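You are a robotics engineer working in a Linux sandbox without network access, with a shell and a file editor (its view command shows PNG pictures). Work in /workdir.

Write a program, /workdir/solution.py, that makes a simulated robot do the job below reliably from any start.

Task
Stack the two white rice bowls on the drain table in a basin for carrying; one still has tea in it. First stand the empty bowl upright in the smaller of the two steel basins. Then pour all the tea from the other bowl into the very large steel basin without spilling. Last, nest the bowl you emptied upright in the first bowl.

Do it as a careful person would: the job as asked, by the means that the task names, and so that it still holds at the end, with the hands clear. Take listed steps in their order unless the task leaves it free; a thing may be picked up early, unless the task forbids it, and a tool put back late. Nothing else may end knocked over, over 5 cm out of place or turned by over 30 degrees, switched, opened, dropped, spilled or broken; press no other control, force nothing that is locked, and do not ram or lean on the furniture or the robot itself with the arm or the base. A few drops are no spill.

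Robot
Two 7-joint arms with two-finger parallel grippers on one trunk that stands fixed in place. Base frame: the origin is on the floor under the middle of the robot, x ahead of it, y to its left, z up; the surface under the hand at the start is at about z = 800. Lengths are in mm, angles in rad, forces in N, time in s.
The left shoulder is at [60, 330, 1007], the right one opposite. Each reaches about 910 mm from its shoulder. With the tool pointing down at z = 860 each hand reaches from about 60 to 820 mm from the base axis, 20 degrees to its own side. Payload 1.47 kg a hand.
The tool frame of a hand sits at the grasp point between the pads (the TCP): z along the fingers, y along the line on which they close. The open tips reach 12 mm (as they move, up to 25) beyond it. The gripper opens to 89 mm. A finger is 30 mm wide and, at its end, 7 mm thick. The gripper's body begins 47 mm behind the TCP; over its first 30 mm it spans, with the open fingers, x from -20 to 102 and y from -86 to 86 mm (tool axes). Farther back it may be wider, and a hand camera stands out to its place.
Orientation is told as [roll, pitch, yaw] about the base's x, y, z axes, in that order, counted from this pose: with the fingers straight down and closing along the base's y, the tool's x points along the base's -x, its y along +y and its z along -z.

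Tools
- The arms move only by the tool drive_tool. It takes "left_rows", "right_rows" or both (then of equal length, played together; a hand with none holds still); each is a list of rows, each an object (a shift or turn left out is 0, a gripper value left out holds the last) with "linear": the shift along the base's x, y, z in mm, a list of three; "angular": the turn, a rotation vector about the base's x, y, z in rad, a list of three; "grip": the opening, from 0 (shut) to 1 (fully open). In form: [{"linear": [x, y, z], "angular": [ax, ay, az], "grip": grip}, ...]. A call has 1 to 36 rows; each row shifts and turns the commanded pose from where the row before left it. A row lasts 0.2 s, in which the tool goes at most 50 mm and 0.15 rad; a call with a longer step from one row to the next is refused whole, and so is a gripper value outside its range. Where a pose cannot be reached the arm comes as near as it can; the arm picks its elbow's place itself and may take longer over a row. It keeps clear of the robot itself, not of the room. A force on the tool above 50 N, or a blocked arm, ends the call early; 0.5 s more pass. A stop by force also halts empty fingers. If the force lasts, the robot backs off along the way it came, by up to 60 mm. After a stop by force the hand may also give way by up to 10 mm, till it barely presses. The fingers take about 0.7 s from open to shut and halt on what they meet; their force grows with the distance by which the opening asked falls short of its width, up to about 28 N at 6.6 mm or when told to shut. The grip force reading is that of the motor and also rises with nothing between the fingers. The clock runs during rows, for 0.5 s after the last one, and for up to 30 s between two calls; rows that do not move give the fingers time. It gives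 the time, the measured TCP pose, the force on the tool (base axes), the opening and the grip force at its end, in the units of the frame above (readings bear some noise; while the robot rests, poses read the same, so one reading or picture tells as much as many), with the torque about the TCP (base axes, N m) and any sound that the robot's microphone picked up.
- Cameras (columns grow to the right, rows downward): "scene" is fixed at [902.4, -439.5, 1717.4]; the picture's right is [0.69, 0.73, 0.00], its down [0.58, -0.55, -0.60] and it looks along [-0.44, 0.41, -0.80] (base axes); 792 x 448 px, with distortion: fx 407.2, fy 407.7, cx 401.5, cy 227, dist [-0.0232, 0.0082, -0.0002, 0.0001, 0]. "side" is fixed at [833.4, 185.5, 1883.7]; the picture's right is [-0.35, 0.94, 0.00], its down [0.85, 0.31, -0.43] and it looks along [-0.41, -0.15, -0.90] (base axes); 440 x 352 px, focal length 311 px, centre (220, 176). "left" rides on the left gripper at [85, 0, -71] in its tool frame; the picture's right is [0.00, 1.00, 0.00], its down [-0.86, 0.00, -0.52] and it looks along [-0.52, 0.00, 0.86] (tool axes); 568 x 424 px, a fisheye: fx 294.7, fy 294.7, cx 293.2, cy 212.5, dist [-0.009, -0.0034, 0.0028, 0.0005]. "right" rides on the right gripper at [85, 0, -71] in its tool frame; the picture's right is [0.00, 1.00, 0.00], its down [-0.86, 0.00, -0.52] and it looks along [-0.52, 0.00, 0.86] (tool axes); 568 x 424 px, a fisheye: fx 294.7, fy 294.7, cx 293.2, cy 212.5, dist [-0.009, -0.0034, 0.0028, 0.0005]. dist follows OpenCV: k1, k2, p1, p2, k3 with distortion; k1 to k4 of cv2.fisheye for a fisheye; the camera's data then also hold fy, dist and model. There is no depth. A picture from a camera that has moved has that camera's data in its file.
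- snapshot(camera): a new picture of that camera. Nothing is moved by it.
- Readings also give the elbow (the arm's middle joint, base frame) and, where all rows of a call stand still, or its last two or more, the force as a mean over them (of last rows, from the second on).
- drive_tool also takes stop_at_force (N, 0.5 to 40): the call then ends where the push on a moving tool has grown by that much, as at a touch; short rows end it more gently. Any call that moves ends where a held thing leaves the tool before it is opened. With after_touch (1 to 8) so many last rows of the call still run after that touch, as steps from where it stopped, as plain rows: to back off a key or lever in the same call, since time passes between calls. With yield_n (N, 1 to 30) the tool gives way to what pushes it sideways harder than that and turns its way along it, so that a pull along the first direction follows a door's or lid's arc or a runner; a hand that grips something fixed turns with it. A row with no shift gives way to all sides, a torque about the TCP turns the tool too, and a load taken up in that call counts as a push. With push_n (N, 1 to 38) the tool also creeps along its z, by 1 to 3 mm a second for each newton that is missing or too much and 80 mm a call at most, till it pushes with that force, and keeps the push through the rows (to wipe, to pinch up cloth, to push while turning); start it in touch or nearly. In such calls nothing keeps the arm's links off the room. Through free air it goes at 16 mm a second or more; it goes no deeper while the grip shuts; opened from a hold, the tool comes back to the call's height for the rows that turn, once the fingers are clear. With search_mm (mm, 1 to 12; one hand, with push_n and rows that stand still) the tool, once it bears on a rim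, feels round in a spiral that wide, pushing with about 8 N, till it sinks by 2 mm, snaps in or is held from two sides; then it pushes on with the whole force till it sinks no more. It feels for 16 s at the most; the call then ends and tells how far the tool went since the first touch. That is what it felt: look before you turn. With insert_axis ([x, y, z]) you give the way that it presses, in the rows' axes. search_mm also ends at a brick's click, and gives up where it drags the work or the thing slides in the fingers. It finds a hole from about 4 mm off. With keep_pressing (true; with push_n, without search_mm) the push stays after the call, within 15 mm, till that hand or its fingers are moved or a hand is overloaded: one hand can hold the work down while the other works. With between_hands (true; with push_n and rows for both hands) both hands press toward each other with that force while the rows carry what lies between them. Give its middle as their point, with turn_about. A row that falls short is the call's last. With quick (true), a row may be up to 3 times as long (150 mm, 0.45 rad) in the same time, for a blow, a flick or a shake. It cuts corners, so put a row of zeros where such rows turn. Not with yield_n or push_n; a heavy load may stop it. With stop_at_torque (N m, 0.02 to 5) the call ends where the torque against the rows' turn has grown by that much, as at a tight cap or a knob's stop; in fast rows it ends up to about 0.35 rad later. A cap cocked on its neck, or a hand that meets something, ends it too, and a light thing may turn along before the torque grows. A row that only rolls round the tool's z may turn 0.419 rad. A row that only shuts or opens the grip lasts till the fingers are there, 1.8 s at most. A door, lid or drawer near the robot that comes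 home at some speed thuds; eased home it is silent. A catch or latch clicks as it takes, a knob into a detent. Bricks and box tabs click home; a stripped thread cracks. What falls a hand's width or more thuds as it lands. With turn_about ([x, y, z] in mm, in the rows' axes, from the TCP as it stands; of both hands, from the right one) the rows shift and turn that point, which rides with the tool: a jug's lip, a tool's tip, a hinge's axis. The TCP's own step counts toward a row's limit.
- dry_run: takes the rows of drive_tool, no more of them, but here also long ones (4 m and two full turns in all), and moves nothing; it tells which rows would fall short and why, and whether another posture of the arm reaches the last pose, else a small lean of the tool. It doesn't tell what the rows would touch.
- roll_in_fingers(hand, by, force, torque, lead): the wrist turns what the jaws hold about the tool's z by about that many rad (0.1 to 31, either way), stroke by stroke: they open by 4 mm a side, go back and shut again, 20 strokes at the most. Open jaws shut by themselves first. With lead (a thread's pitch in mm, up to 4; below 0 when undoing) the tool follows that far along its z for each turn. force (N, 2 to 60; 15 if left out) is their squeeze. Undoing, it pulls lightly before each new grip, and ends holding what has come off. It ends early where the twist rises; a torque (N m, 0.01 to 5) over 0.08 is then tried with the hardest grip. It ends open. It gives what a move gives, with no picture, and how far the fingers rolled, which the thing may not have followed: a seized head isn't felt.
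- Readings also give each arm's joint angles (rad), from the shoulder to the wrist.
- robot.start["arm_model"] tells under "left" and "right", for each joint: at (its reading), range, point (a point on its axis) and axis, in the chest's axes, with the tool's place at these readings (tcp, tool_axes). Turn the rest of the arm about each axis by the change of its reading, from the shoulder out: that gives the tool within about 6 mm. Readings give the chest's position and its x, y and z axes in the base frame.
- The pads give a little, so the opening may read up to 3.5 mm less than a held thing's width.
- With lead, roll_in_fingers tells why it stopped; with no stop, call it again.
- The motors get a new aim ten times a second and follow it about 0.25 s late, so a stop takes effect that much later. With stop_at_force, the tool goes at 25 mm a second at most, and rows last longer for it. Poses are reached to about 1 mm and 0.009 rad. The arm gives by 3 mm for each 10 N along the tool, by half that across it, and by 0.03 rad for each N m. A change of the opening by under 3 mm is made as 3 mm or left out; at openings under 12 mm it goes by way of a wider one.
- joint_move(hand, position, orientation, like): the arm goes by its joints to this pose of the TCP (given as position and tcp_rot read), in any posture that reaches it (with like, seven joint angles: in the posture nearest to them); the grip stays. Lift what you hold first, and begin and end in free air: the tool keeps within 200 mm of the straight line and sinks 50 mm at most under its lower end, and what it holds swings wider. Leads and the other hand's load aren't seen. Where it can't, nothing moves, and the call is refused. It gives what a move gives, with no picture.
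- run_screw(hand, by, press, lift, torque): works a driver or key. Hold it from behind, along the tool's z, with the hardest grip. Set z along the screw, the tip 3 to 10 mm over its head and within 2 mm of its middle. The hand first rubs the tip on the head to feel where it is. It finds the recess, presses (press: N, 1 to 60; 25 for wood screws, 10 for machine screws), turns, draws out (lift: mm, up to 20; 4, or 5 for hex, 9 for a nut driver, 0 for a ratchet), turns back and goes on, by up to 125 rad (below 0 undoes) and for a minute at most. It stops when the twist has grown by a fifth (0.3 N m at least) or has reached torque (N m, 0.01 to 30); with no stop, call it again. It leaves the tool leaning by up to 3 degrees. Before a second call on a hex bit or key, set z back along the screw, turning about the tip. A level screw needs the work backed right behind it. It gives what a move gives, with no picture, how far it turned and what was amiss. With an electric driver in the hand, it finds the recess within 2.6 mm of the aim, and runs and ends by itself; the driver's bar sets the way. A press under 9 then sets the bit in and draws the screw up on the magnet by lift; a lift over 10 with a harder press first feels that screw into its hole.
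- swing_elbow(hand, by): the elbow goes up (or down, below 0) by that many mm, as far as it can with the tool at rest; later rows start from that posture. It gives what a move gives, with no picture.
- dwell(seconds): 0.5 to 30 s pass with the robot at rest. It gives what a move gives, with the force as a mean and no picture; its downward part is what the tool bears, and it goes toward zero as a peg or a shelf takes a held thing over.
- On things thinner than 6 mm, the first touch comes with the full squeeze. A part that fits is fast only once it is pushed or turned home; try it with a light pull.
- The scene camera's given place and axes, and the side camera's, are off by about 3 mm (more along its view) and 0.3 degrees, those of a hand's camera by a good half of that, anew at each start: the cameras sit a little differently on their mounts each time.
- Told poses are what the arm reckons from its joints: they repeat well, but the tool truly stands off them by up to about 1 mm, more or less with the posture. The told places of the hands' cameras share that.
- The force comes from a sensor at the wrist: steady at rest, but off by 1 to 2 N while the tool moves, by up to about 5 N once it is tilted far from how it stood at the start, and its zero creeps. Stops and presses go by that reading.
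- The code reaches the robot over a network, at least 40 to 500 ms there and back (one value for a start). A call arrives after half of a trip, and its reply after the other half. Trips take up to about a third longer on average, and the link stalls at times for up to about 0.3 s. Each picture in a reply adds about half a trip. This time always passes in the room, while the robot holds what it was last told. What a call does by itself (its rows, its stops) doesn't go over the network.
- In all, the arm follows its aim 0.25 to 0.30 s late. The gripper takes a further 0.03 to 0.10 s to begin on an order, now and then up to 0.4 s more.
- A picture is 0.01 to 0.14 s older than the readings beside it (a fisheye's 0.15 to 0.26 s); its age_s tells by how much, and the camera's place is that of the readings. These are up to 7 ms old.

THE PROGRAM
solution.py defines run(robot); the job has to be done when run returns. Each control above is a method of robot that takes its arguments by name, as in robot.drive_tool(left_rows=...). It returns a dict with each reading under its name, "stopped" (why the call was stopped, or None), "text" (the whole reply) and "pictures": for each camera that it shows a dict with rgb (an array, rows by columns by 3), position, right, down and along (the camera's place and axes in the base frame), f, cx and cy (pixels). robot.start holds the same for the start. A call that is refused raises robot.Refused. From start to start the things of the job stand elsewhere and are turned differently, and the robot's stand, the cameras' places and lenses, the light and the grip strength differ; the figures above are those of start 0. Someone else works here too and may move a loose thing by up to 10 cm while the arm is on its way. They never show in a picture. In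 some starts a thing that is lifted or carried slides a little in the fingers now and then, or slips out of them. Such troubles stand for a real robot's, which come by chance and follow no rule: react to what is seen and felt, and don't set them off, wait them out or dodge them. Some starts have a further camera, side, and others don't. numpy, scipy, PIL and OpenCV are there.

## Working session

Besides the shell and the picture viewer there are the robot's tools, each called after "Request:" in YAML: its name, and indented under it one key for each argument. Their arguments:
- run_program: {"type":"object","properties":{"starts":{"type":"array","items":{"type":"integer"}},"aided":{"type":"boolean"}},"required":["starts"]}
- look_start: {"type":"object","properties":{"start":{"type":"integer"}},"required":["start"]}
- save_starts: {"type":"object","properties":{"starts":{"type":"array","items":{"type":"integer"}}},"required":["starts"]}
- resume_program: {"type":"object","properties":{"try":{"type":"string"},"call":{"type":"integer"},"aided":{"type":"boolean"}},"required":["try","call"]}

Start 0 reads:
time_s: 0.0
left_position: [367.9, 133.2, 1253.4]
left_tcp_rot: [0.0, 0.0, -0.001]
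left_wrist_force: [0.0, 0.0, 0.0]
left_moment: [0.0, 0.0, 0.0]
left_opening: 88.8
left_grip_force: 0.0
left_joint angles: [0.859, -0.192, -0.23, 1.388, -0.047, 1.941, -2.529]
left_elbow: [65.1, 342.2, 1304.3]
right_position: [347.3, -180.1, 1178.9]
right_tcp_rot: [-0.002, 0.0, 0.0]
right_wrist_force: [0.0, 0.0, 0.0]
right_moment: [0.0, 0.0, 0.0]
right_opening: 88.8
right_grip_force: 0.0
right_joint angles: [1.148, -0.51, -0.433, 1.845, -0.211, 1.763, -2.417]
right_elbow: [38.3, -431.0, 1285.9]
chest position: [-0.1, 0.0, 1007.0]
chest axes: [[1.0, -0.0002, 0.0], [0.0002, 1.0, 0.0], [0.0, 0.0, 1.0]]
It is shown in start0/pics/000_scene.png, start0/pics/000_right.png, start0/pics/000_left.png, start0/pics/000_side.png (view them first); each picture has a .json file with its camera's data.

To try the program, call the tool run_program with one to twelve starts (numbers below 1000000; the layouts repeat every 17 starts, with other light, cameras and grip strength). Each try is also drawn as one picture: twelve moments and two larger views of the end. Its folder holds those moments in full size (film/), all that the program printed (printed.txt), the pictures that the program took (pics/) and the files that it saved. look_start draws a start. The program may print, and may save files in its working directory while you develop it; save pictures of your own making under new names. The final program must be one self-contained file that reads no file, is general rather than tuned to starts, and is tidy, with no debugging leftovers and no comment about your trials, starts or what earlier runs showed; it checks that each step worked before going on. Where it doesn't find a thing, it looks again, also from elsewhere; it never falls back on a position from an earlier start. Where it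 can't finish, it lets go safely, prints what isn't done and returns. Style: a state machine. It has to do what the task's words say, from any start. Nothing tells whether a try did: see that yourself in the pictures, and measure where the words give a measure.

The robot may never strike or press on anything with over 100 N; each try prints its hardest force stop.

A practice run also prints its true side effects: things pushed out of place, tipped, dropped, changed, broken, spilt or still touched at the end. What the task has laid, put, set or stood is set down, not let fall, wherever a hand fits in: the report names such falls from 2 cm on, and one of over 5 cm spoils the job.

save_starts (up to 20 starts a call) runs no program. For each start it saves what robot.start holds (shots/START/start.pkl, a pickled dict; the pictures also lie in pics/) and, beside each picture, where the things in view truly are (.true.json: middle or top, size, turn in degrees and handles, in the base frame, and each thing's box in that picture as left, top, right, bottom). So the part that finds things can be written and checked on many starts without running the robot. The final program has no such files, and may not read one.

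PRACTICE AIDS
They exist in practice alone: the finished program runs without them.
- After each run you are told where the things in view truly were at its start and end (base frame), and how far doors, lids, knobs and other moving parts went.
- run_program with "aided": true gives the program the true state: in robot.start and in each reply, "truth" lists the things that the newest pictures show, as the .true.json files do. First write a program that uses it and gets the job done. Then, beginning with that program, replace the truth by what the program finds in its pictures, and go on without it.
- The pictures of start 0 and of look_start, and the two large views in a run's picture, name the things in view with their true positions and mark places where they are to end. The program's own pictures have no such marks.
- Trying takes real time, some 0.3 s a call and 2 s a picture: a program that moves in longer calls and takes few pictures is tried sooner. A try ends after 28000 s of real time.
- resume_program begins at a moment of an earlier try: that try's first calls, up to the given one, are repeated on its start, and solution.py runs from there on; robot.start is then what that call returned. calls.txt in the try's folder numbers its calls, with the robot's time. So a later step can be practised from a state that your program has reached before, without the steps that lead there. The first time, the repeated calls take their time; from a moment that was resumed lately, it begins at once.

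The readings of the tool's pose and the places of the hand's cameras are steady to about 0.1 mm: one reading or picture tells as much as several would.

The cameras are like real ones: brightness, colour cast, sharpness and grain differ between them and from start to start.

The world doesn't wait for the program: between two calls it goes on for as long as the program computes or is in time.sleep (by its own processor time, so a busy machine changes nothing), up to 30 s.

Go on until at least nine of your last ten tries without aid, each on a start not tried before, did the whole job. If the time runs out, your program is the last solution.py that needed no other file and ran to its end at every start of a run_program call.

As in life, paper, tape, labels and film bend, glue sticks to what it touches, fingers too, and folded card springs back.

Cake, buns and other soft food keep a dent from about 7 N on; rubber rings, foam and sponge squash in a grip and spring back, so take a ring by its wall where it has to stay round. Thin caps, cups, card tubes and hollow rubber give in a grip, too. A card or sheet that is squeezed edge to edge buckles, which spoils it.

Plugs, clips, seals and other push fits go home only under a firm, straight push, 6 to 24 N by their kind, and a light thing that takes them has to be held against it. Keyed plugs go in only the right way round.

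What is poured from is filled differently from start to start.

```bash
cd /workdir && ls -laR . | head -60 && for f in start0/pics/*.json; do echo $f; cat $f; echo; done; python3 -c "import cv2, numpy, scipy, sys; print(cv2.__version__, numpy.__version__, scipy.__version__, sys.version)"; nproc; free -g
```

```text
.:
total 16
drwxr-xr-x  4 agent agent 4096 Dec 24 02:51 .
drwxr-xr-x 22 root  root  4096 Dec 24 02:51 ..
drwxr-xr-x  2 agent agent 4096 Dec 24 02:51 pics
drwxr-xr-x  3 agent agent 4096 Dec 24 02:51 start0

./pics:
total 8
drwxr-xr-x 2 agent agent 4096 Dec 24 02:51 .
drwxr-xr-x 4 agent agent 4096 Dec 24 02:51 ..

./start0:
total 12
drwxr-xr-x 3 agent agent 4096 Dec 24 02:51 .
drwxr-xr-x 4 agent agent 4096 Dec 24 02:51 ..
drwxr-xr-x 2 agent agent 4096 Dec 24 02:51 pics

./start0/pics:
total 1292
drwxr-xr-x 2 agent agent   4096 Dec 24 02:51 .
drwxr-xr-x 3 agent agent   4096 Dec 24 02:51 ..
-rw-r--r-- 1 agent agent    271 Jan  1  1970 000_left.json
-rw-r--r-- 1 agent agent 337149 Jan  1  1970 000_left.png
-rw-r--r-- 1 agent agent    272 Jan  1  1970 000_right.json
-rw-r--r-- 1 agent agent 284846 Jan  1  1970 000_right.png
-rw-r--r-- 1 agent agent    274 Jan  1  1970 000_scene.json
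-rw-r--r-- 1 agent agent 414155 Jan  1  1970 000_scene.png
-rw-r--r-- 1 agent agent    195 Jan  1  1970 000_side.json
-rw-r--r-- 1 agent agent 250718 Jan  1  1970 000_side.png
start0/pics/000_left.json
{"position": [282.9, 133.6, 1324.2], "right": [0.0009, 1.0, -0.0005], "down": [0.8556, -0.0005, 0.5175], "along": [0.5175, -0.0009, -0.8556], "f": 294.7, "cx": 293.2, "cy": 212.5, "fy": 294.7, "dist": [-0.009, -0.0034, 0.0028, 0.0005], "model": "fisheye", "age_s": 0.206}
start0/pics/000_right.json
{"position": [262.2, -179.7, 1249.0], "right": [-0.0012, 1.0, -0.0025], "down": [0.8555, 0.0023, 0.5177], "along": [0.5177, -0.0015, -0.8555], "f": 294.7, "cx": 293.2, "cy": 212.5, "fy": 294.7, "dist": [-0.009, -0.0034, 0.0028, 0.0005], "model": "fisheye", "age_s": 0.163}
start0/pics/000_scene.json
{"position": [902.4, -439.5, 1717.4], "right": [0.688, 0.7257, 0.0], "down": [0.5798, -0.5496, -0.6014], "along": [-0.4365, 0.4138, -0.7989], "f": 407.2, "cx": 401.5, "cy": 227.0, "fy": 407.7, "dist": [-0.0232, 0.0082, -0.0002, 0.0001, 0], "model": "radial", "age_s": 0.109}
start0/pics/000_side.json
{"position": [833.4, 185.5, 1883.7], "right": [-0.3452, 0.9385, 0.0], "down": [0.8462, 0.3112, -0.4325], "along": [-0.406, -0.1493, -0.9016], "f": 311.1, "cx": 220.0, "cy": 176.0, "age_s": 0.065}
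4.12.0 2.3.5 1.16.1 3.13.15 (main, Aug  5 2026, 12:25:43) [GCC 15.3.0]
2
               total        used        free      shared  buff/cache   available
Mem:               3           0           3           0           0           3
Swap:              0           0           0
```

View /workdir/start0/pics/000_scene.png

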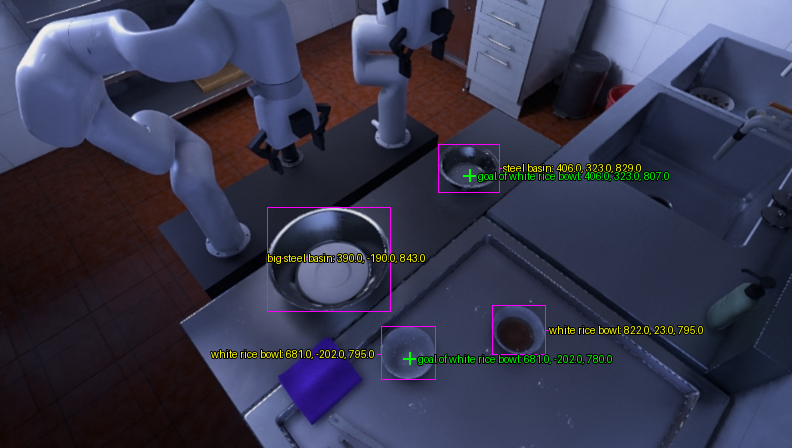

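View /workdir/start0/pics/000_right.png

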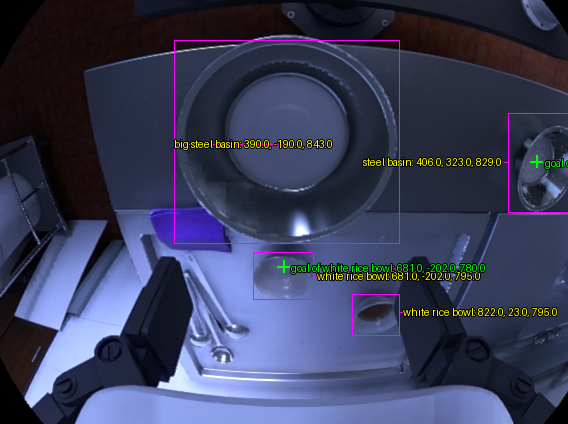

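View /workdir/start0/pics/000_left.png

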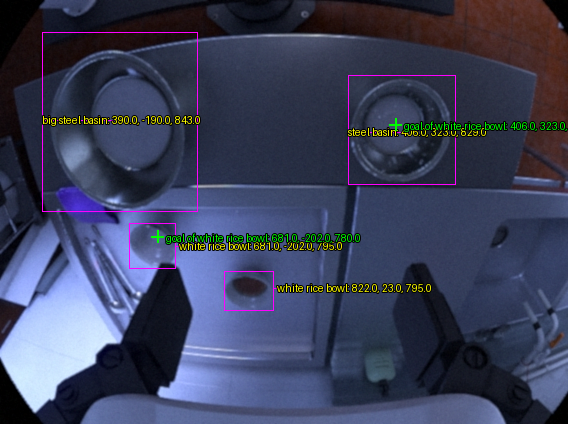

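View /workdir/start0/pics/000_side.png

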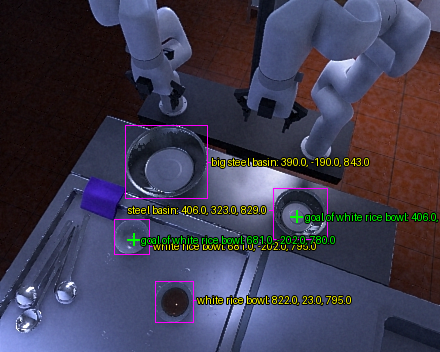

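Request:
save_starts:
  starts: [0,1,2,3,4,5,6,7,8,9,10,11,12,13,14,15,16]

```text
shots/0: start.pkl, pics/000_scene.true.json, pics/000_right.true.json, pics/000_left.true.json, pics/000_side.true.json
shots/1: start.pkl, pics/000_scene.true.json, pics/000_right.true.json, pics/000_left.true.json, pics/000_side.true.json
shots/2: start.pkl, pics/000_scene.true.json, pics/000_right.true.json, pics/000_left.true.json, pics/000_side.true.json
shots/3: start.pkl, pics/000_scene.true.json, pics/000_right.true.json, pics/000_left.true.json, pics/000_side.true.json
shots/4: start.pkl, pics/000_scene.true.json, pics/000_right.true.json, pics/000_left.true.json, pics/000_side.true.json
shots/5: start.pkl, pics/000_scene.true.json, pics/000_right.true.json, pics/000_left.true.json, pics/000_side.true.json
shots/6: start.pkl, pics/000_scene.true.json, pics/000_right.true.json, pics/000_left.true.json, pics/000_side.true.json
shots/7: start.pkl, pics/000_scene.true.json, pics/000_right.true.json, pics/000_left.true.json, pics/000_side.true.json
shots/8: start.pkl, pics/000_scene.true.json, pics/000_right.true.json, pics/000_left.true.json, pics/000_side.true.json
shots/9: start.pkl, pics/000_scene.true.json, pics/000_right.true.json, pics/000_left.true.json, pics/000_side.true.json
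shots/10: start.pkl, pics/000_scene.true.json, pics/000_right.true.json, pics/000_left.true.json, pics/000_side.true.json
shots/11: start.pkl, pics/000_scene.true.json, pics/000_right.true.json, pics/000_left.true.json, pics/000_side.true.json
shots/12: start.pkl, pics/000_scene.true.json, pics/000_right.true.json, pics/000_left.true.json, pics/000_side.true.json
shots/13: start.pkl, pics/000_scene.true.json, pics/000_right.true.json, pics/000_left.true.json, pics/000_side.true.json
shots/14: start.pkl, pics/000_scene.true.json, pics/000_right.true.json, pics/000_left.true.json, pics/000_side.true.json
shots/15: start.pkl, pics/000_scene.true.json, pics/000_right.true.json, pics/000_left.true.json, pics/000_side.true.json
shots/16: start.pkl, pics/000_scene.true.json, pics/000_right.true.json, pics/000_left.true.json, pics/000_side.true.json
```

```bash
cd /workdir && ls -R shots/0 shots/1 && cat shots/0/pics/000_scene.true.json && python3 -c "
import pickle
s=pickle.load(open('shots/0/start.pkl','rb'))
for k,v in s.items():
    if k=='pictures':
        for c,p in v.items(): print(c,{a:(b if a!='rgb' else b.shape) for a,b in p.items()})
    else: print(k,repr(v))
"
```

```text
shots/0:
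pics
start.pkl

shots/0/pics:
000_left.json
000_left.png
000_left.true.json
000_right.json
000_right.png
000_right.true.json
000_scene.json
000_scene.png
000_scene.true.json
000_side.json
000_side.png
000_side.true.json

shots/1:
pics
start.pkl

shots/1/pics:
000_left.json
000_left.png
000_left.true.json
000_right.json
000_right.png
000_right.true.json
000_scene.json
000_scene.png
000_scene.true.json
000_side.json
000_side.png
000_side.true.json
{"time_s": 0.0, "things": [{"name": "white rice bowl", "centre": [681.0, -202.0, 795.0], "size": [122.0, 122.0, 53.0], "yaw": 98.0, "tilt": 0, "foot_top_z": [768.0, 821.0], "box": [381, 326, 435, 379]}, {"name": "steel basin", "centre": [406.0, 323.0, 829.0], "size": [184.0, 184.0, 58.0], "yaw": -87.0, "tilt": 0, "foot_top_z": [800.0, 858.0], "box": [438, 144, 499, 192]}, {"name": "white rice bowl", "centre": [822.0, 23.0, 795.0], "size": [122.0, 122.0, 53.0], "yaw": -167.0, "tilt": 0, "foot_top_z": [768.0, 821.0], "box": [492, 305, 545, 354]}, {"name": "big steel basin", "centre": [390.0, -190.0, 843.0], "size": [298.0, 298.0, 87.0], "yaw": -90.0, "tilt": 0, "foot_top_z": [800.0, 887.0], "box": [267, 207, 390, 311]}, {"name": "bowl", "top": [681.0, -202.0, 777.0], "size": [55.0, 55.0], "yaw": 98.0}]}stopped None
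text 'time_s: 0.0\nleft_position: [367.9, 133.2, 1253.4]\nleft_tcp_rot: [0.0, 0.0, -0.001]\nleft_wrist_force: [0.0, 0.0, 0.0]\nleft_moment: [0.0, 0.0, 0.0]\nleft_opening: 88.8\nleft_grip_force: 0.0\nleft_joint angles: [0.859, -0.192, -0.23, 1.388, -0.047, 1.941, -2.529]\nleft_elbow: [65.1, 342.2, 1304.3]\nright_position: [347.3, -180.1, 1178.9]\nright_tcp_rot: [-0.002, 0.0, 0.0]\nright_wrist_force: [0.0, 0.0, 0.0]\nright_moment: [0.0, 0.0, 0.0]\nright_opening: 88.8\nright_grip_force: 0.0\nright_joint angles: [1.148, -0.51, -0.433, 1.845, -0.211, 1.763, -2.417]\nright_elbow: [38.3, -431.0, 1285.9]\nchest position: [-0.1, 0.0, 1007.0]\nchest axes: [[1.0, -0.0002, 0.0], [0.0002, 1.0, 0.0], [0.0, 0.0, 1.0]]'
time_s 0.0
left_position [367.9, 133.2, 1253.4]
left_tcp_rot [0.0, 0.0, -0.001]
left_wrist_force [0.0, 0.0, 0.0]
left_moment [0.0, 0.0, 0.0]
left_opening 88.8
left_grip_force 0.0
left_joint angles [0.859, -0.192, -0.23, 1.388, -0.047, 1.941, -2.529]
left_elbow [65.1, 342.2, 1304.3]
right_position [347.3, -180.1, 1178.9]
right_tcp_rot [-0.002, 0.0, 0.0]
right_wrist_force [0.0, 0.0, 0.0]
right_moment [0.0, 0.0, 0.0]
right_opening 88.8
right_grip_force 0.0
right_joint angles [1.148, -0.51, -0.433, 1.845, -0.211, 1.763, -2.417]
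right_elbow [38.3, -431.0, 1285.9]
chest position [-0.1, 0.0, 1007.0]
chest axes [[1.0, -0.0002, 0.0], [0.0002, 1.0, 0.0], [0.0, 0.0, 1.0]]
scene {'position': array([ 902.4, -439.5, 1717.4]), 'right': array([0.688 , 0.7257, 0.    ]), 'down': array([ 0.5798, -0.5496, -0.6014]), 'along': array([-0.4365,  0.4138, -0.7989]), 'f': 407.2, 'cx': 401.5, 'cy': 227.0, 'fy': 407.7, 'dist': array([-0.0232,  0.0082, -0.0002,  0.0001,  0.    ]), 'model': 'radial', 'age_s': 0.109, 'rgb': (448, 792, 3)}
right {'position': array([ 262.2, -179.7, 1249. ]), 'right': array([-0.0012,  1.    , -0.0025]), 'down': array([0.8555, 0.0023, 0.5177]), 'along': array([ 0.5177, -0.0015, -0.8555]), 'f': 294.7, 'cx': 293.2, 'cy': 212.5, 'fy': 294.7, 'dist': array([-0.009 , -0.0034,  0.0028,  0.0005]), 'model': 'fisheye', 'age_s': 0.163, 'rgb': (424, 568, 3)}
left {'position': array([ 282.9,  133.6, 1324.2]), 'right': array([ 9.e-04,  1.e+00, -5.e-04]), 'down': array([ 8.556e-01, -5.000e-04,  5.175e-01]), 'along': array([ 0.5175, -0.0009, -0.8556]), 'f': 294.7, 'cx': 293.2, 'cy': 212.5, 'fy': 294.7, 'dist': array([-0.009 , -0.0034,  0.0028,  0.0005]), 'model': 'fisheye', 'age_s': 0.206, 'rgb': (424, 568, 3)}
side {'position': array([ 833.4,  185.5, 1883.7]), 'right': array([-0.3452,  0.9385,  0.    ]), 'down': array([ 0.8462,  0.3112, -0.4325]), 'along': array([-0.406 , -0.1493, -0.9016]), 'f': 311.1, 'cx': 220.0, 'cy': 176.0, 'age_s': 0.065, 'rgb': (352, 440, 3)}
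arm_model {'left': {'at': [0.858, -0.19216, -0.23073, 1.38823, -0.0473, 1.93993, -2.52863], 'range': [[-3.05433, 3.05433], [-2.02458, 2.05949], [-3.05433, 3.05433], [-0.05236, 3.15905], [-3.05433, 3.05433], [-1.65806, 3.10669], [-3.05433, 3.05433]], 'point': [[60.0, 330.0, 0.0], [60.0, 330.0, 0.0], [23.4, 372.3, 287.6], [65.3, 342.2, 297.4], [305.5, 177.1, 493.2], [305.5, 177.1, 493.2], [367.7, 133.3, 396.2]], 'axis': [[0.0, 0.0, -1.0], [0.7566, 0.6539, 0.0], [0.1248, -0.1445, -0.9816], [0.5898, 0.8064, -0.0437], [-0.7619, 0.5377, -0.361], [0.5765, 0.8171, 0.0004], [-0.0003, -0.0002, 1.0]], 'slides': [False, False, False, False, False, False, False], 'tcp': [367.7, 133.4, 246.4], 'tool_axes': [[-1.0, 0.0014, -0.0003], [0.0014, 1.0, 0.0002], [0.0003, 0.0002, -1.0]]}, 'right': {'at': [1.14808, -0.50876, -0.43232, 1.84411, -0.21136, 1.76313, -2.41798], 'range': [[-3.05433, 3.05433], [-2.02458, 2.05949], [-3.05433, 3.05433], [-0.05236, 3.15905], [-3.05433, 3.05433], [-1.65806, 3.10669], [-3.05433, 3.05433]], 'point': [[60.0, -330.0, 0.0], [60.0, -330.0, 0.0], [1.4, -460.2, 255.9], [38.6, -431.2, 279.1], [290.3, -230.0, 418.7], [290.3, -230.0, 418.7], [347.2, -179.8, 321.6]], 'axis': [[0.0, 0.0, 1.0], [-0.912, 0.4102, 0.0], [-0.1999, -0.4443, 0.8733], [-0.6779, 0.7062, 0.2041], [0.7351, 0.6507, 0.1902], [-0.6625, 0.749, -0.0019], [0.0005, -0.0021, -1.0]], 'slides': [False, False, False, False, False, False, False], 'tcp': [347.3, -180.2, 171.8], 'tool_axes': [[-1.0, -0.0005, -0.0005], [-0.0005, 1.0, -0.0021], [0.0005, -0.0021, -1.0]]}}
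```

```bash
cd /workdir && cat > summ.py <<'E'
import pickle,json,glob,sys
import numpy as np
for i in map(int,sys.argv[1:]):
    s=pickle.load(open(f'shots/{i}/start.pkl','rb'))
    print('==',i,s['left_position'],s['left_tcp_rot'],s['right_position'],s['right_tcp_rot'],s['chest position'],{c:(p['rgb'].shape[:2],p.get('model'),round(p['f'])) for c,p in s['pictures'].items()}, s['pictures']['scene']['position'])
    seen={}
    for f in glob.glob(f'shots/{i}/pics/*.true.json'):
        for t in json.load(open(f))['things']:
            key=(t['name'],tuple(t.get('centre',t.get('top'))))
            seen.setdefault(key,[t,[]])[1].append(f.split('_')[-1].split('.')[0])
    for k,(t,c) in sorted(seen.items()):
        print('   ',k,t['size'],t.get('foot_top_z'),t.get('tilt'),c)
E
python3 summ.py $(seq 0 16)
python3 - <<'E'
from PIL import Image
import glob
ims=[Image.open(f'/workdir/shots/{i}/pics/000_scene.png').convert('RGB') for i in range(17)]
for k in range(3):
    W=Image.new('RGB',(1600,1500))
    for j,im in enumerate(ims[k*6:k*6+6]):
        im=im.copy(); im.thumbnail((800,500))
        W.paste(im,((j%2)*800,(j//2)*500))
    W.save(f'/workdir/pics/m{k}.png')
E
```

```text
== 0 [367.9, 133.2, 1253.4] [0.0, 0.0, -0.001] [347.3, -180.1, 1178.9] [-0.002, 0.0, 0.0] [-0.1, 0.0, 1007.0] {'scene': ((448, 792), 'radial', 407), 'right': ((424, 568), 'fisheye', 295), 'left': ((424, 568), 'fisheye', 295), 'side': ((352, 440), None, 311)} [ 902.4 -439.5 1717.4]
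    ('big steel basin', (390.0, -190.0, 843.0)) [298.0, 298.0, 87.0] [800.0, 887.0] 0 ['side', 'scene', 'right', 'left']
    ('bowl', (681.0, -202.0, 777.0)) [55.0, 55.0] None None ['side', 'scene', 'right', 'left']
    ('steel basin', (406.0, 323.0, 829.0)) [184.0, 184.0, 58.0] [800.0, 858.0] 0 ['side', 'scene', 'right', 'left']
    ('white rice bowl', (681.0, -202.0, 795.0)) [122.0, 122.0, 53.0] [768.0, 821.0] 0 ['side', 'scene', 'right', 'left']
    ('white rice bowl', (822.0, 23.0, 795.0)) [122.0, 122.0, 53.0] [768.0, 821.0] 0 ['side', 'scene', 'right', 'left']
== 1 [340.5, 192.7, 1182.7] [0.001, 0.0, 0.0] [356.8, -161.3, 1210.9] [0.003, -0.002, 0.0] [-0.0, 0.1, 1007.1] {'scene': ((448, 792), 'radial', 515), 'right': ((424, 568), 'fisheye', 295), 'left': ((424, 568), 'fisheye', 295), 'side': ((352, 440), None, 349)} [1052.3  610.5 1627.1]
    ('big steel basin', (390.0, -90.0, 843.0)) [298.0, 298.0, 87.0] [800.0, 887.0] 0 ['side', 'scene', 'right', 'left']
    ('bowl', (681.0, -102.0, 777.0)) [55.0, 55.0] None None ['side', 'scene', 'right', 'left']
    ('steel basin', (421.0, 456.0, 829.0)) [184.0, 184.0, 58.0] [800.0, 858.0] 0 ['side', 'scene', 'right', 'left']
    ('white rice bowl', (681.0, -102.0, 795.0)) [122.0, 122.0, 53.0] [768.0, 821.0] 0 ['side', 'scene', 'right', 'left']
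    ('white rice bowl', (758.0, 57.0, 795.0)) [122.0, 122.0, 53.0] [768.0, 821.0] 0 ['side', 'scene', 'right', 'left']
== 2 [311.1, 77.4, 1236.4] [0.0, 0.0, 0.0] [345.5, -183.8, 1181.7] [0.0, 0.0, 0.0] [0.1, -0.0, 1007.2] {'scene': ((448, 792), 'radial', 440), 'right': ((424, 568), 'fisheye', 295), 'left': ((424, 568), 'fisheye', 295), 'side': ((352, 440), None, 451)} [ 828.4  396.8 1713.5]
    ('big steel basin', (340.0, -190.0, 843.0)) [298.0, 298.0, 87.0] [800.0, 887.0] 0 ['side', 'scene', 'right', 'left']
    ('bowl', (643.0, -158.0, 777.0)) [55.0, 55.0] None None ['side', 'scene', 'right', 'left']
    ('steel basin', (370.0, 193.0, 829.0)) [184.0, 184.0, 58.0] [800.0, 858.0] 0 ['side', 'scene', 'right', 'left']
    ('white rice bowl', (643.0, -158.0, 795.0)) [122.0, 122.0, 53.0] [768.0, 821.0] 0 ['side', 'scene', 'right', 'left']
    ('white rice bowl', (718.0, 41.0, 795.0)) [122.0, 122.0, 53.0] [768.0, 821.0] 0 ['side', 'scene', 'right', 'left']
== 3 [366.9, 136.5, 1218.3] [0.0, 0.0, -0.002] [358.2, -156.8, 1197.1] [-0.002, 0.002, 0.0] [-0.1, 0.1, 1007.3] {'scene': ((448, 792), 'radial', 416), 'right': ((424, 568), 'fisheye', 295), 'left': ((424, 568), 'fisheye', 295), 'side': ((352, 440), None, 336)} [1038.6 -398.2 1522.1]
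    ('big steel basin', (340.0, -190.0, 843.0)) [298.0, 298.0, 87.0] [800.0, 887.0] 0 ['side', 'scene', 'right', 'left']
    ('bowl', (689.0, -78.0, 777.0)) [55.0, 55.0] None None ['side', 'scene', 'right', 'left']
    ('steel basin', (386.0, 229.0, 829.0)) [184.0, 184.0, 58.0] [800.0, 858.0] 0 ['side', 'scene', 'right', 'left']
    ('white rice bowl', (641.0, 113.0, 795.0)) [122.0, 122.0, 53.0] [768.0, 821.0] 0 ['side', 'scene', 'right', 'left']
    ('white rice bowl', (689.0, -78.0, 795.0)) [122.0, 122.0, 53.0] [768.0, 821.0] 0 ['side', 'scene', 'right', 'left']
== 4 [367.2, 136.4, 1222.3] [0.0, 0.0, 0.0] [334.2, -203.9, 1229.2] [0.0, 0.0, 0.0] [-0.0, -0.1, 1007.0] {'scene': ((448, 792), 'radial', 453), 'right': ((424, 568), 'fisheye', 295), 'left': ((424, 568), 'fisheye', 295), 'side': ((352, 440), None, 328)} [ 740.3 -682.8 1580.8]
    ('big steel basin', (340.0, -190.0, 843.0)) [298.0, 298.0, 87.0] [800.0, 887.0] 0 ['side', 'scene', 'right', 'left']
    ('bowl', (631.0, -202.0, 777.0)) [55.0, 55.0] None None ['side', 'scene', 'right', 'left']
    ('steel basin', (418.0, 108.0, 829.0)) [184.0, 184.0, 58.0] [800.0, 858.0] 0 ['side', 'scene', 'right', 'left']
    ('white rice bowl', (631.0, -202.0, 795.0)) [122.0, 122.0, 53.0] [768.0, 821.0] 0 ['side', 'scene', 'right', 'left']
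    ('white rice bowl', (747.0, 92.0, 795.0)) [122.0, 122.0, 53.0] [768.0, 821.0] 0 ['side', 'scene', 'right', 'left']
== 5 [351.2, 173.8, 1158.8] [0.0, 0.0, 0.0] [364.5, -142.2, 1188.3] [0.0, 0.0, 0.005] [-0.1, 0.0, 1007.1] {'scene': ((448, 792), 'radial', 377), 'right': ((424, 568), 'fisheye', 295), 'left': ((424, 568), 'fisheye', 295), 'side': ((352, 440), None, 484)} [ 970.   169.2 1737.7]
    ('big steel basin', (390.0, -90.0, 843.0)) [298.0, 298.0, 87.0] [800.0, 887.0] 0 ['side', 'scene', 'right', 'left']
    ('bowl', (681.0, -102.0, 777.0)) [55.0, 55.0] None None ['side', 'scene', 'right', 'left']
    ('steel basin', (492.0, 212.0, 829.0)) [184.0, 184.0, 58.0] [800.0, 858.0] 0 ['side', 'scene', 'right', 'left']
    ('white rice bowl', (681.0, -102.0, 795.0)) [122.0, 122.0, 53.0] [768.0, 821.0] 0 ['side', 'scene', 'right', 'left']
    ('white rice bowl', (764.0, 82.0, 795.0)) [122.0, 122.0, 53.0] [768.0, 821.0] 0 ['side', 'scene', 'right', 'left']
== 6 [379.8, 96.1, 1161.6] [0.0, 0.0, 0.0] [355.0, -164.7, 1244.7] [0.0, 0.0, 0.002] [-0.1, -0.1, 1007.0] {'scene': ((448, 792), 'radial', 476), 'right': ((424, 568), 'fisheye', 295), 'left': ((424, 568), 'fisheye', 295), 'side': ((352, 440), None, 428)} [ 731.1  654.7 1524.6]
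    ('big steel basin', (340.0, -140.0, 843.0)) [298.0, 298.0, 87.0] [800.0, 887.0] 0 ['side', 'scene', 'right', 'left']
    ('bowl', (631.0, -152.0, 777.0)) [55.0, 55.0] None None ['side', 'scene', 'right', 'left']
    ('steel basin', (374.0, 191.0, 829.0)) [184.0, 184.0, 58.0] [800.0, 858.0] 0 ['side', 'scene', 'right', 'left']
    ('white rice bowl', (631.0, -152.0, 795.0)) [122.0, 122.0, 53.0] [768.0, 821.0] 0 ['side', 'scene', 'right', 'left']
    ('white rice bowl', (686.0, 109.0, 795.0)) [122.0, 122.0, 53.0] [768.0, 821.0] 0 ['side', 'scene', 'right', 'left']
== 7 [388.5, 50.3, 1191.6] [0.0, 0.002, 0.0] [339.9, -194.9, 1205.4] [-0.002, 0.002, 0.0] [-0.0, -0.0, 1006.9] {'scene': ((448, 792), 'radial', 429), 'right': ((424, 568), 'fisheye', 295), 'left': ((424, 568), 'fisheye', 295), 'side': ((352, 440), None, 384)} [ 913.4  394.8 1661.6]
    ('big steel basin', (440.0, -240.0, 843.0)) [298.0, 298.0, 87.0] [800.0, 887.0] 0 ['side', 'scene', 'right', 'left']
    ('bowl', (731.0, -252.0, 777.0)) [55.0, 55.0] None None ['side', 'scene', 'right', 'left']
    ('steel basin', (500.0, 147.0, 829.0)) [184.0, 184.0, 58.0] [800.0, 858.0] 0 ['side', 'scene', 'right', 'left']
    ('white rice bowl', (731.0, -252.0, 795.0)) [122.0, 122.0, 53.0] [768.0, 821.0] 0 ['side', 'scene', 'right', 'left']
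    ('white rice bowl', (810.0, 38.0, 795.0)) [122.0, 122.0, 53.0] [768.0, 821.0] 0 ['side', 'scene', 'right', 'left']
== 8 [377.8, 102.5, 1197.1] [0.0, 0.0, 0.0] [359.9, -154.8, 1215.3] [0.0, 0.0, 0.0] [-0.1, -0.1, 1007.0] {'scene': ((448, 792), 'radial', 460), 'right': ((424, 568), 'fisheye', 295), 'left': ((424, 568), 'fisheye', 295), 'side': ((352, 440), None, 484)} [ 719.3 -565.  1660.6]
    ('big steel basin', (440.0, -140.0, 843.0)) [298.0, 298.0, 87.0] [800.0, 887.0] 0 ['side', 'scene', 'right', 'left']
    ('bowl', (731.0, -152.0, 777.0)) [55.0, 55.0] None None ['side', 'scene', 'right', 'left']
    ('steel basin', (469.0, 180.0, 829.0)) [184.0, 184.0, 58.0] [800.0, 858.0] 0 ['side', 'scene', 'right', 'left']
    ('white rice bowl', (729.0, 61.0, 795.0)) [122.0, 122.0, 53.0] [768.0, 821.0] 0 ['side', 'scene', 'right', 'left']
    ('white rice bowl', (731.0, -152.0, 795.0)) [122.0, 122.0, 53.0] [768.0, 821.0] 0 ['side', 'scene', 'right', 'left']
== 9 [386.4, 64.0, 1199.4] [0.0, 0.0, 0.0] [335.6, -201.6, 1174.8] [0.0, 0.0, 0.0] [0.1, -0.0, 1007.1] {'scene': ((448, 792), 'radial', 420), 'right': ((424, 568), 'fisheye', 295), 'left': ((424, 568), 'fisheye', 295), 'side': ((352, 440), None, 316)} [1097.7  139.1 1694.5]
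    ('big steel basin', (440.0, -240.0, 843.0)) [298.0, 298.0, 87.0] [800.0, 887.0] 0 ['side', 'scene', 'right', 'left']
    ('bowl', (700.0, -235.0, 777.0)) [55.0, 55.0] None None ['side', 'scene', 'right', 'left']
    ('steel basin', (471.0, 256.0, 829.0)) [184.0, 184.0, 58.0] [800.0, 858.0] 0 ['side', 'scene', 'right', 'left']
    ('white rice bowl', (700.0, -235.0, 795.0)) [122.0, 122.0, 53.0] [768.0, 821.0] 0 ['side', 'scene', 'right', 'left']
    ('white rice bowl', (765.0, -66.0, 795.0)) [122.0, 122.0, 53.0] [768.0, 821.0] 0 ['side', 'scene', 'right', 'left']
== 10 [379.7, 96.0, 1188.3] [0.0, 0.0, 0.0] [364.5, -144.1, 1253.6] [0.0, -0.005, 0.0] [-0.2, 0.0, 1006.9] {'scene': ((448, 792), 'radial', 439), 'right': ((424, 568), 'fisheye', 295), 'left': ((424, 568), 'fisheye', 295), 'side': ((352, 440), None, 315)} [ 858.7 -508.2 1600.2]
    ('big steel basin', (340.0, -140.0, 843.0)) [298.0, 298.0, 87.0] [800.0, 887.0] 0 ['side', 'scene', 'right', 'left']
    ('bowl', (631.0, -152.0, 777.0)) [55.0, 55.0] None None ['side', 'scene', 'right', 'left']
    ('steel basin', (433.0, 152.0, 829.0)) [184.0, 184.0, 58.0] [800.0, 858.0] 0 ['side', 'scene', 'right', 'left']
    ('white rice bowl', (631.0, -152.0, 795.0)) [122.0, 122.0, 53.0] [768.0, 821.0] 0 ['side', 'scene', 'right', 'left']
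    ('white rice bowl', (700.0, 89.0, 795.0)) [122.0, 122.0, 53.0] [768.0, 821.0] 0 ['side', 'scene', 'right', 'left']
== 11 [346.9, 180.9, 1176.1] [0.002, 0.0, -0.002] [365.4, -139.9, 1179.6] [0.002, -0.002, 0.002] [-0.1, -0.2, 1007.1] {'scene': ((448, 792), 'radial', 478), 'right': ((424, 568), 'fisheye', 295), 'left': ((424, 568), 'fisheye', 295), 'side': ((352, 440), None, 367)} [ 606.  -662.4 1468. ]
    ('big steel basin', (340.0, -90.0, 843.0)) [298.0, 298.0, 87.0] [800.0, 887.0] 0 ['side', 'scene', 'right', 'left']
    ('bowl', (631.0, -102.0, 777.0)) [55.0, 55.0] None None ['side', 'scene', 'right', 'left']Traceback (most recent call last):
  File "/workdir/summ.py", line 12, in <module>
    print('   ',k,t['size'],t.get('foot_top_z'),t.get('tilt'),c)
                  ~^^^^^^^^
KeyError: 'size'
```

View /workdir/pics/m0.png

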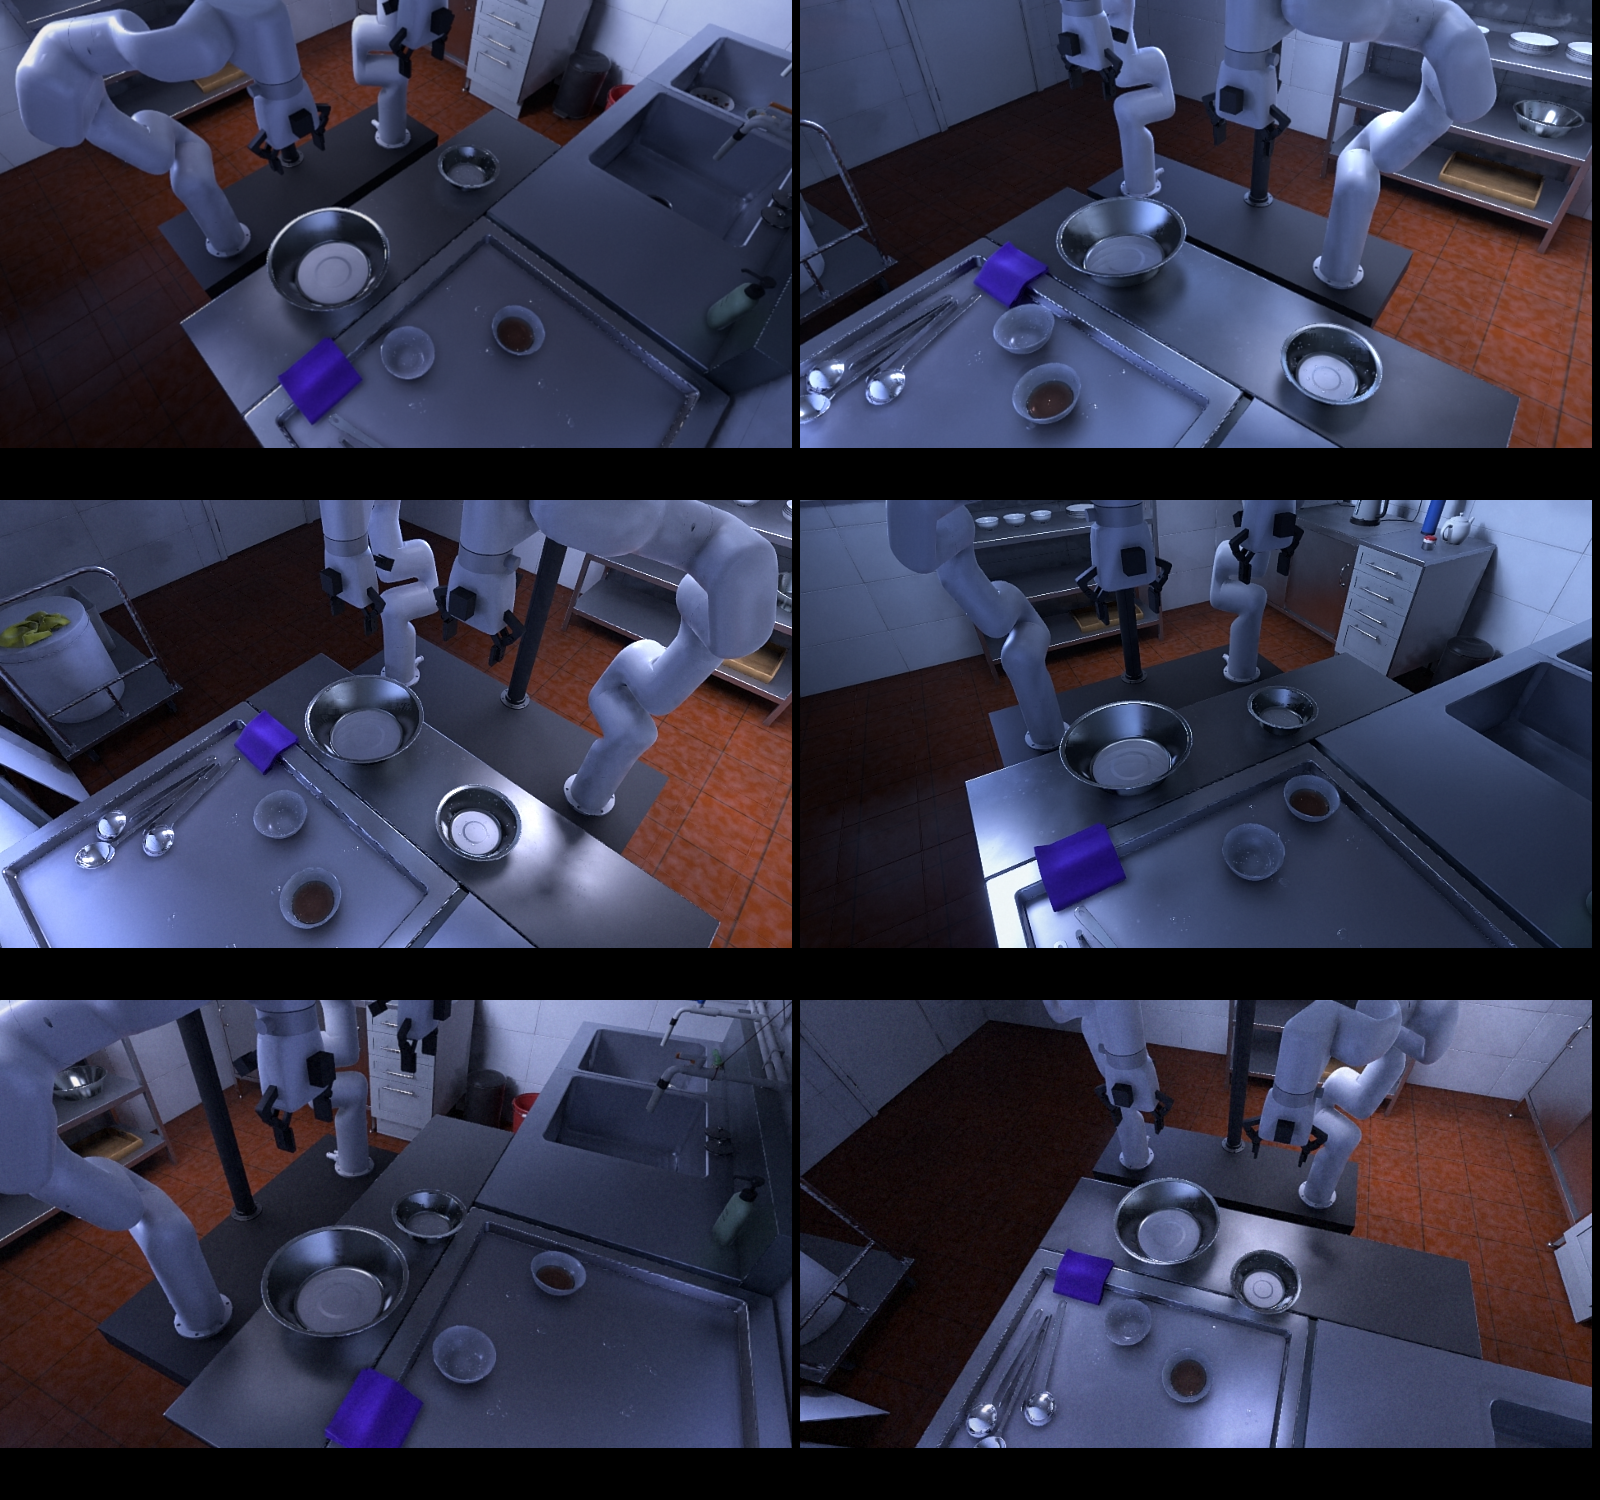

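```bash
cd /workdir && sed -i "s/t\['size'\]/t.get('size')/" summ.py && python3 summ.py $(seq 11 16) | cut -c1-260; cat shots/11/pics/000_scene.true.json
```

```text
== 11 [346.9, 180.9, 1176.1] [0.002, 0.0, -0.002] [365.4, -139.9, 1179.6] [0.002, -0.002, 0.002] [-0.1, -0.2, 1007.1] {'scene': ((448, 792), 'radial', 478), 'right': ((424, 568), 'fisheye', 295), 'left': ((424, 568), 'fisheye', 295), 'side': ((352, 440), None,
    ('big steel basin', (340.0, -90.0, 843.0)) [298.0, 298.0, 87.0] [800.0, 887.0] 0 ['side', 'scene', 'right', 'left']
    ('bowl', (631.0, -102.0, 777.0)) [55.0, 55.0] None None ['side', 'scene', 'right', 'left']
    ('purple cloth', (535.0, -279.0, 797.0)) None None None ['side', 'scene', 'right', 'left']
    ('steel basin', (328.0, 399.0, 829.0)) [184.0, 184.0, 58.0] [800.0, 858.0] 0 ['side', 'scene', 'right', 'left']
    ('white rice bowl', (631.0, -102.0, 795.0)) [122.0, 122.0, 53.0] [768.0, 821.0] 0 ['side', 'scene', 'right', 'left']
    ('white rice bowl', (729.0, 236.0, 795.0)) [122.0, 122.0, 53.0] [768.0, 821.0] 0 ['side', 'scene', 'right', 'left']
== 12 [296.3, 122.6, 1263.6] [0.0, 0.0, 0.0] [364.9, -141.8, 1218.2] [0.0, 0.0, 0.0] [0.2, 0.0, 1007.0] {'scene': ((448, 792), 'radial', 452), 'right': ((424, 568), 'fisheye', 295), 'left': ((424, 568), 'fisheye', 295), 'side': ((352, 440), None, 328)} [1048.7
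    ('big steel basin', (340.0, -90.0, 843.0)) [298.0, 298.0, 87.0] [800.0, 887.0] 0 ['side', 'scene', 'right', 'left']
    ('bowl', (631.0, -102.0, 777.0)) [55.0, 55.0] None None ['side', 'scene', 'right', 'left']
    ('steel basin', (378.0, 391.0, 829.0)) [184.0, 184.0, 58.0] [800.0, 858.0] 0 ['side', 'scene', 'right', 'left']
    ('white rice bowl', (631.0, -102.0, 795.0)) [122.0, 122.0, 53.0] [768.0, 821.0] 0 ['side', 'scene', 'right', 'left']
    ('white rice bowl', (711.0, 76.0, 795.0)) [122.0, 122.0, 53.0] [768.0, 821.0] 0 ['side', 'scene', 'right', 'left']
== 13 [374.4, 114.6, 1184.2] [0.0, -0.002, 0.002] [334.3, -203.3, 1164.1] [0.002, -0.002, 0.002] [0.1, -0.1, 1007.0] {'scene': ((448, 792), 'radial', 473), 'right': ((424, 568), 'fisheye', 295), 'left': ((424, 568), 'fisheye', 295), 'side': ((352, 440), None, 
    ('big steel basin', (340.0, -140.0, 843.0)) [298.0, 298.0, 87.0] [800.0, 887.0] 0 ['side', 'scene', 'right', 'left']
    ('bowl', (631.0, -152.0, 777.0)) [55.0, 55.0] None None ['side', 'scene', 'right', 'left']
    ('purple cloth', (535.0, -329.0, 797.0)) None None None ['side', 'scene', 'right', 'left']
    ('steel basin', (385.0, 142.0, 829.0)) [184.0, 184.0, 58.0] [800.0, 858.0] 0 ['side', 'scene', 'right', 'left']
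    ('white rice bowl', (631.0, -152.0, 795.0)) [122.0, 122.0, 53.0] [768.0, 821.0] 0 ['side', 'scene', 'right', 'left']
    ('white rice bowl', (650.0, 11.0, 795.0)) [122.0, 122.0, 53.0] [768.0, 821.0] 0 ['side', 'scene', 'right', 'left']
== 14 [341.2, 192.8, 1208.9] [0.002, 0.002, 0.0] [385.6, -70.3, 1208.3] [0.0, 0.0, 0.0] [0.0, -0.1, 1006.8] {'scene': ((448, 792), 'radial', 523), 'right': ((424, 568), 'fisheye', 295), 'left': ((424, 568), 'fisheye', 295), 'side': ((352, 440), None, 365)} [10
    ('big steel basin', (340.0, -40.0, 843.0)) [298.0, 298.0, 87.0] [800.0, 887.0] 0 ['side', 'scene', 'right', 'left']
    ('bowl', (631.0, -52.0, 777.0)) [55.0, 55.0] None None ['side', 'scene', 'right', 'left']
    ('steel basin', (367.0, 371.0, 829.0)) [184.0, 184.0, 58.0] [800.0, 858.0] 0 ['side', 'scene', 'right', 'left']
    ('white rice bowl', (625.0, 135.0, 795.0)) [122.0, 122.0, 53.0] [768.0, 821.0] 0 ['side', 'scene', 'right', 'left']
    ('white rice bowl', (631.0, -52.0, 795.0)) [122.0, 122.0, 53.0] [768.0, 821.0] 0 ['side', 'scene', 'right', 'left']
== 15 [300.4, 112.0, 1264.5] [0.0, 0.002, 0.0] [357.1, -160.7, 1252.6] [0.0, 0.0, 0.0] [0.1, 0.1, 1007.1] {'scene': ((448, 792), 'radial', 499), 'right': ((424, 568), 'fisheye', 295), 'left': ((424, 568), 'fisheye', 295), 'side': ((352, 440), None, 333)} [ 579
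    ('big steel basin', (390.0, -140.0, 843.0)) [298.0, 298.0, 87.0] [800.0, 887.0] 0 ['side', 'scene', 'right', 'left']
    ('bowl', (681.0, -152.0, 777.0)) [55.0, 55.0] None None ['side', 'scene', 'right', 'left']
    ('steel basin', (373.0, 227.0, 829.0)) [184.0, 184.0, 58.0] [800.0, 858.0] 0 ['side', 'scene', 'right', 'left']
    ('white rice bowl', (681.0, -152.0, 795.0)) [122.0, 122.0, 53.0] [768.0, 821.0] 0 ['side', 'scene', 'right', 'left']
    ('white rice bowl', (715.0, 8.0, 795.0)) [122.0, 122.0, 53.0] [768.0, 821.0] 0 ['side', 'scene', 'right', 'left']
== 16 [351.6, 172.0, 1211.9] [-0.002, 0.0, 0.0] [365.3, -141.2, 1243.2] [0.0, 0.0, -0.002] [0.1, -0.0, 1007.2] {'scene': ((448, 792), 'radial', 503), 'right': ((424, 568), 'fisheye', 295), 'left': ((424, 568), 'fisheye', 295), 'side': ((352, 440), None, 484)} 
    ('big steel basin', (390.0, -140.0, 843.0)) [298.0, 298.0, 87.0] [800.0, 887.0] 0 ['side', 'scene', 'right', 'left']
    ('bowl', (681.0, -152.0, 777.0)) [55.0, 55.0] None None ['side', 'scene', 'right', 'left']
    ('steel basin', (408.0, 333.0, 829.0)) [184.0, 184.0, 58.0] [800.0, 858.0] 0 ['side', 'scene', 'right', 'left']
    ('white rice bowl', (681.0, -152.0, 795.0)) [122.0, 122.0, 53.0] [768.0, 821.0] 0 ['side', 'scene', 'right', 'left']
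    ('white rice bowl', (689.0, 30.0, 795.0)) [122.0, 122.0, 53.0] [768.0, 821.0] 0 ['side', 'scene', 'right', 'left']
{"time_s": 0.0, "things": [{"name": "white rice bowl", "centre": [631.0, -102.0, 795.0], "size": [122.0, 122.0, 53.0], "yaw": 98.0, "tilt": 0, "foot_top_z": [768.0, 821.0], "box": [483, 326, 557, 390]}, {"name": "steel basin", "centre": [328.0, 399.0, 829.0], "size": [184.0, 184.0, 58.0], "yaw": -70.0, "tilt": 0, "foot_top_z": [800.0, 858.0], "box": [392, 153, 463, 198]}, {"name": "white rice bowl", "centre": [729.0, 236.0, 795.0], "size": [122.0, 122.0, 53.0], "yaw": 75.0, "tilt": 0, "foot_top_z": [768.0, 821.0], "box": [555, 230, 613, 273]}, {"name": "big steel basin", "centre": [340.0, -90.0, 843.0], "size": [298.0, 298.0, 87.0], "yaw": -90.0, "tilt": 0, "foot_top_z": [800.0, 887.0], "box": [273, 234, 444, 359]}, {"name": "bowl", "top": [631.0, -102.0, 777.0], "size": [55.0, 55.0], "yaw": 98.0}, {"name": "purple cloth", "centre": [535.0, -279.0, 797.0], "corners": [[593.0, -351.0, 772.0], [595.0, -210.0, 778.0], [474.0, -207.0, 801.0], [476.0, -350.0, 801.0]], "top_z": 826.0, "own_corners": [[474.0, -207.0, 801.0], [472.0, -213.0, 804.0], [470.0, -215.0, 807.0], [482.0, -207.0, 810.0]], "lies_open": 0.25, "box": [384, 385, 484, 457]}]}
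```

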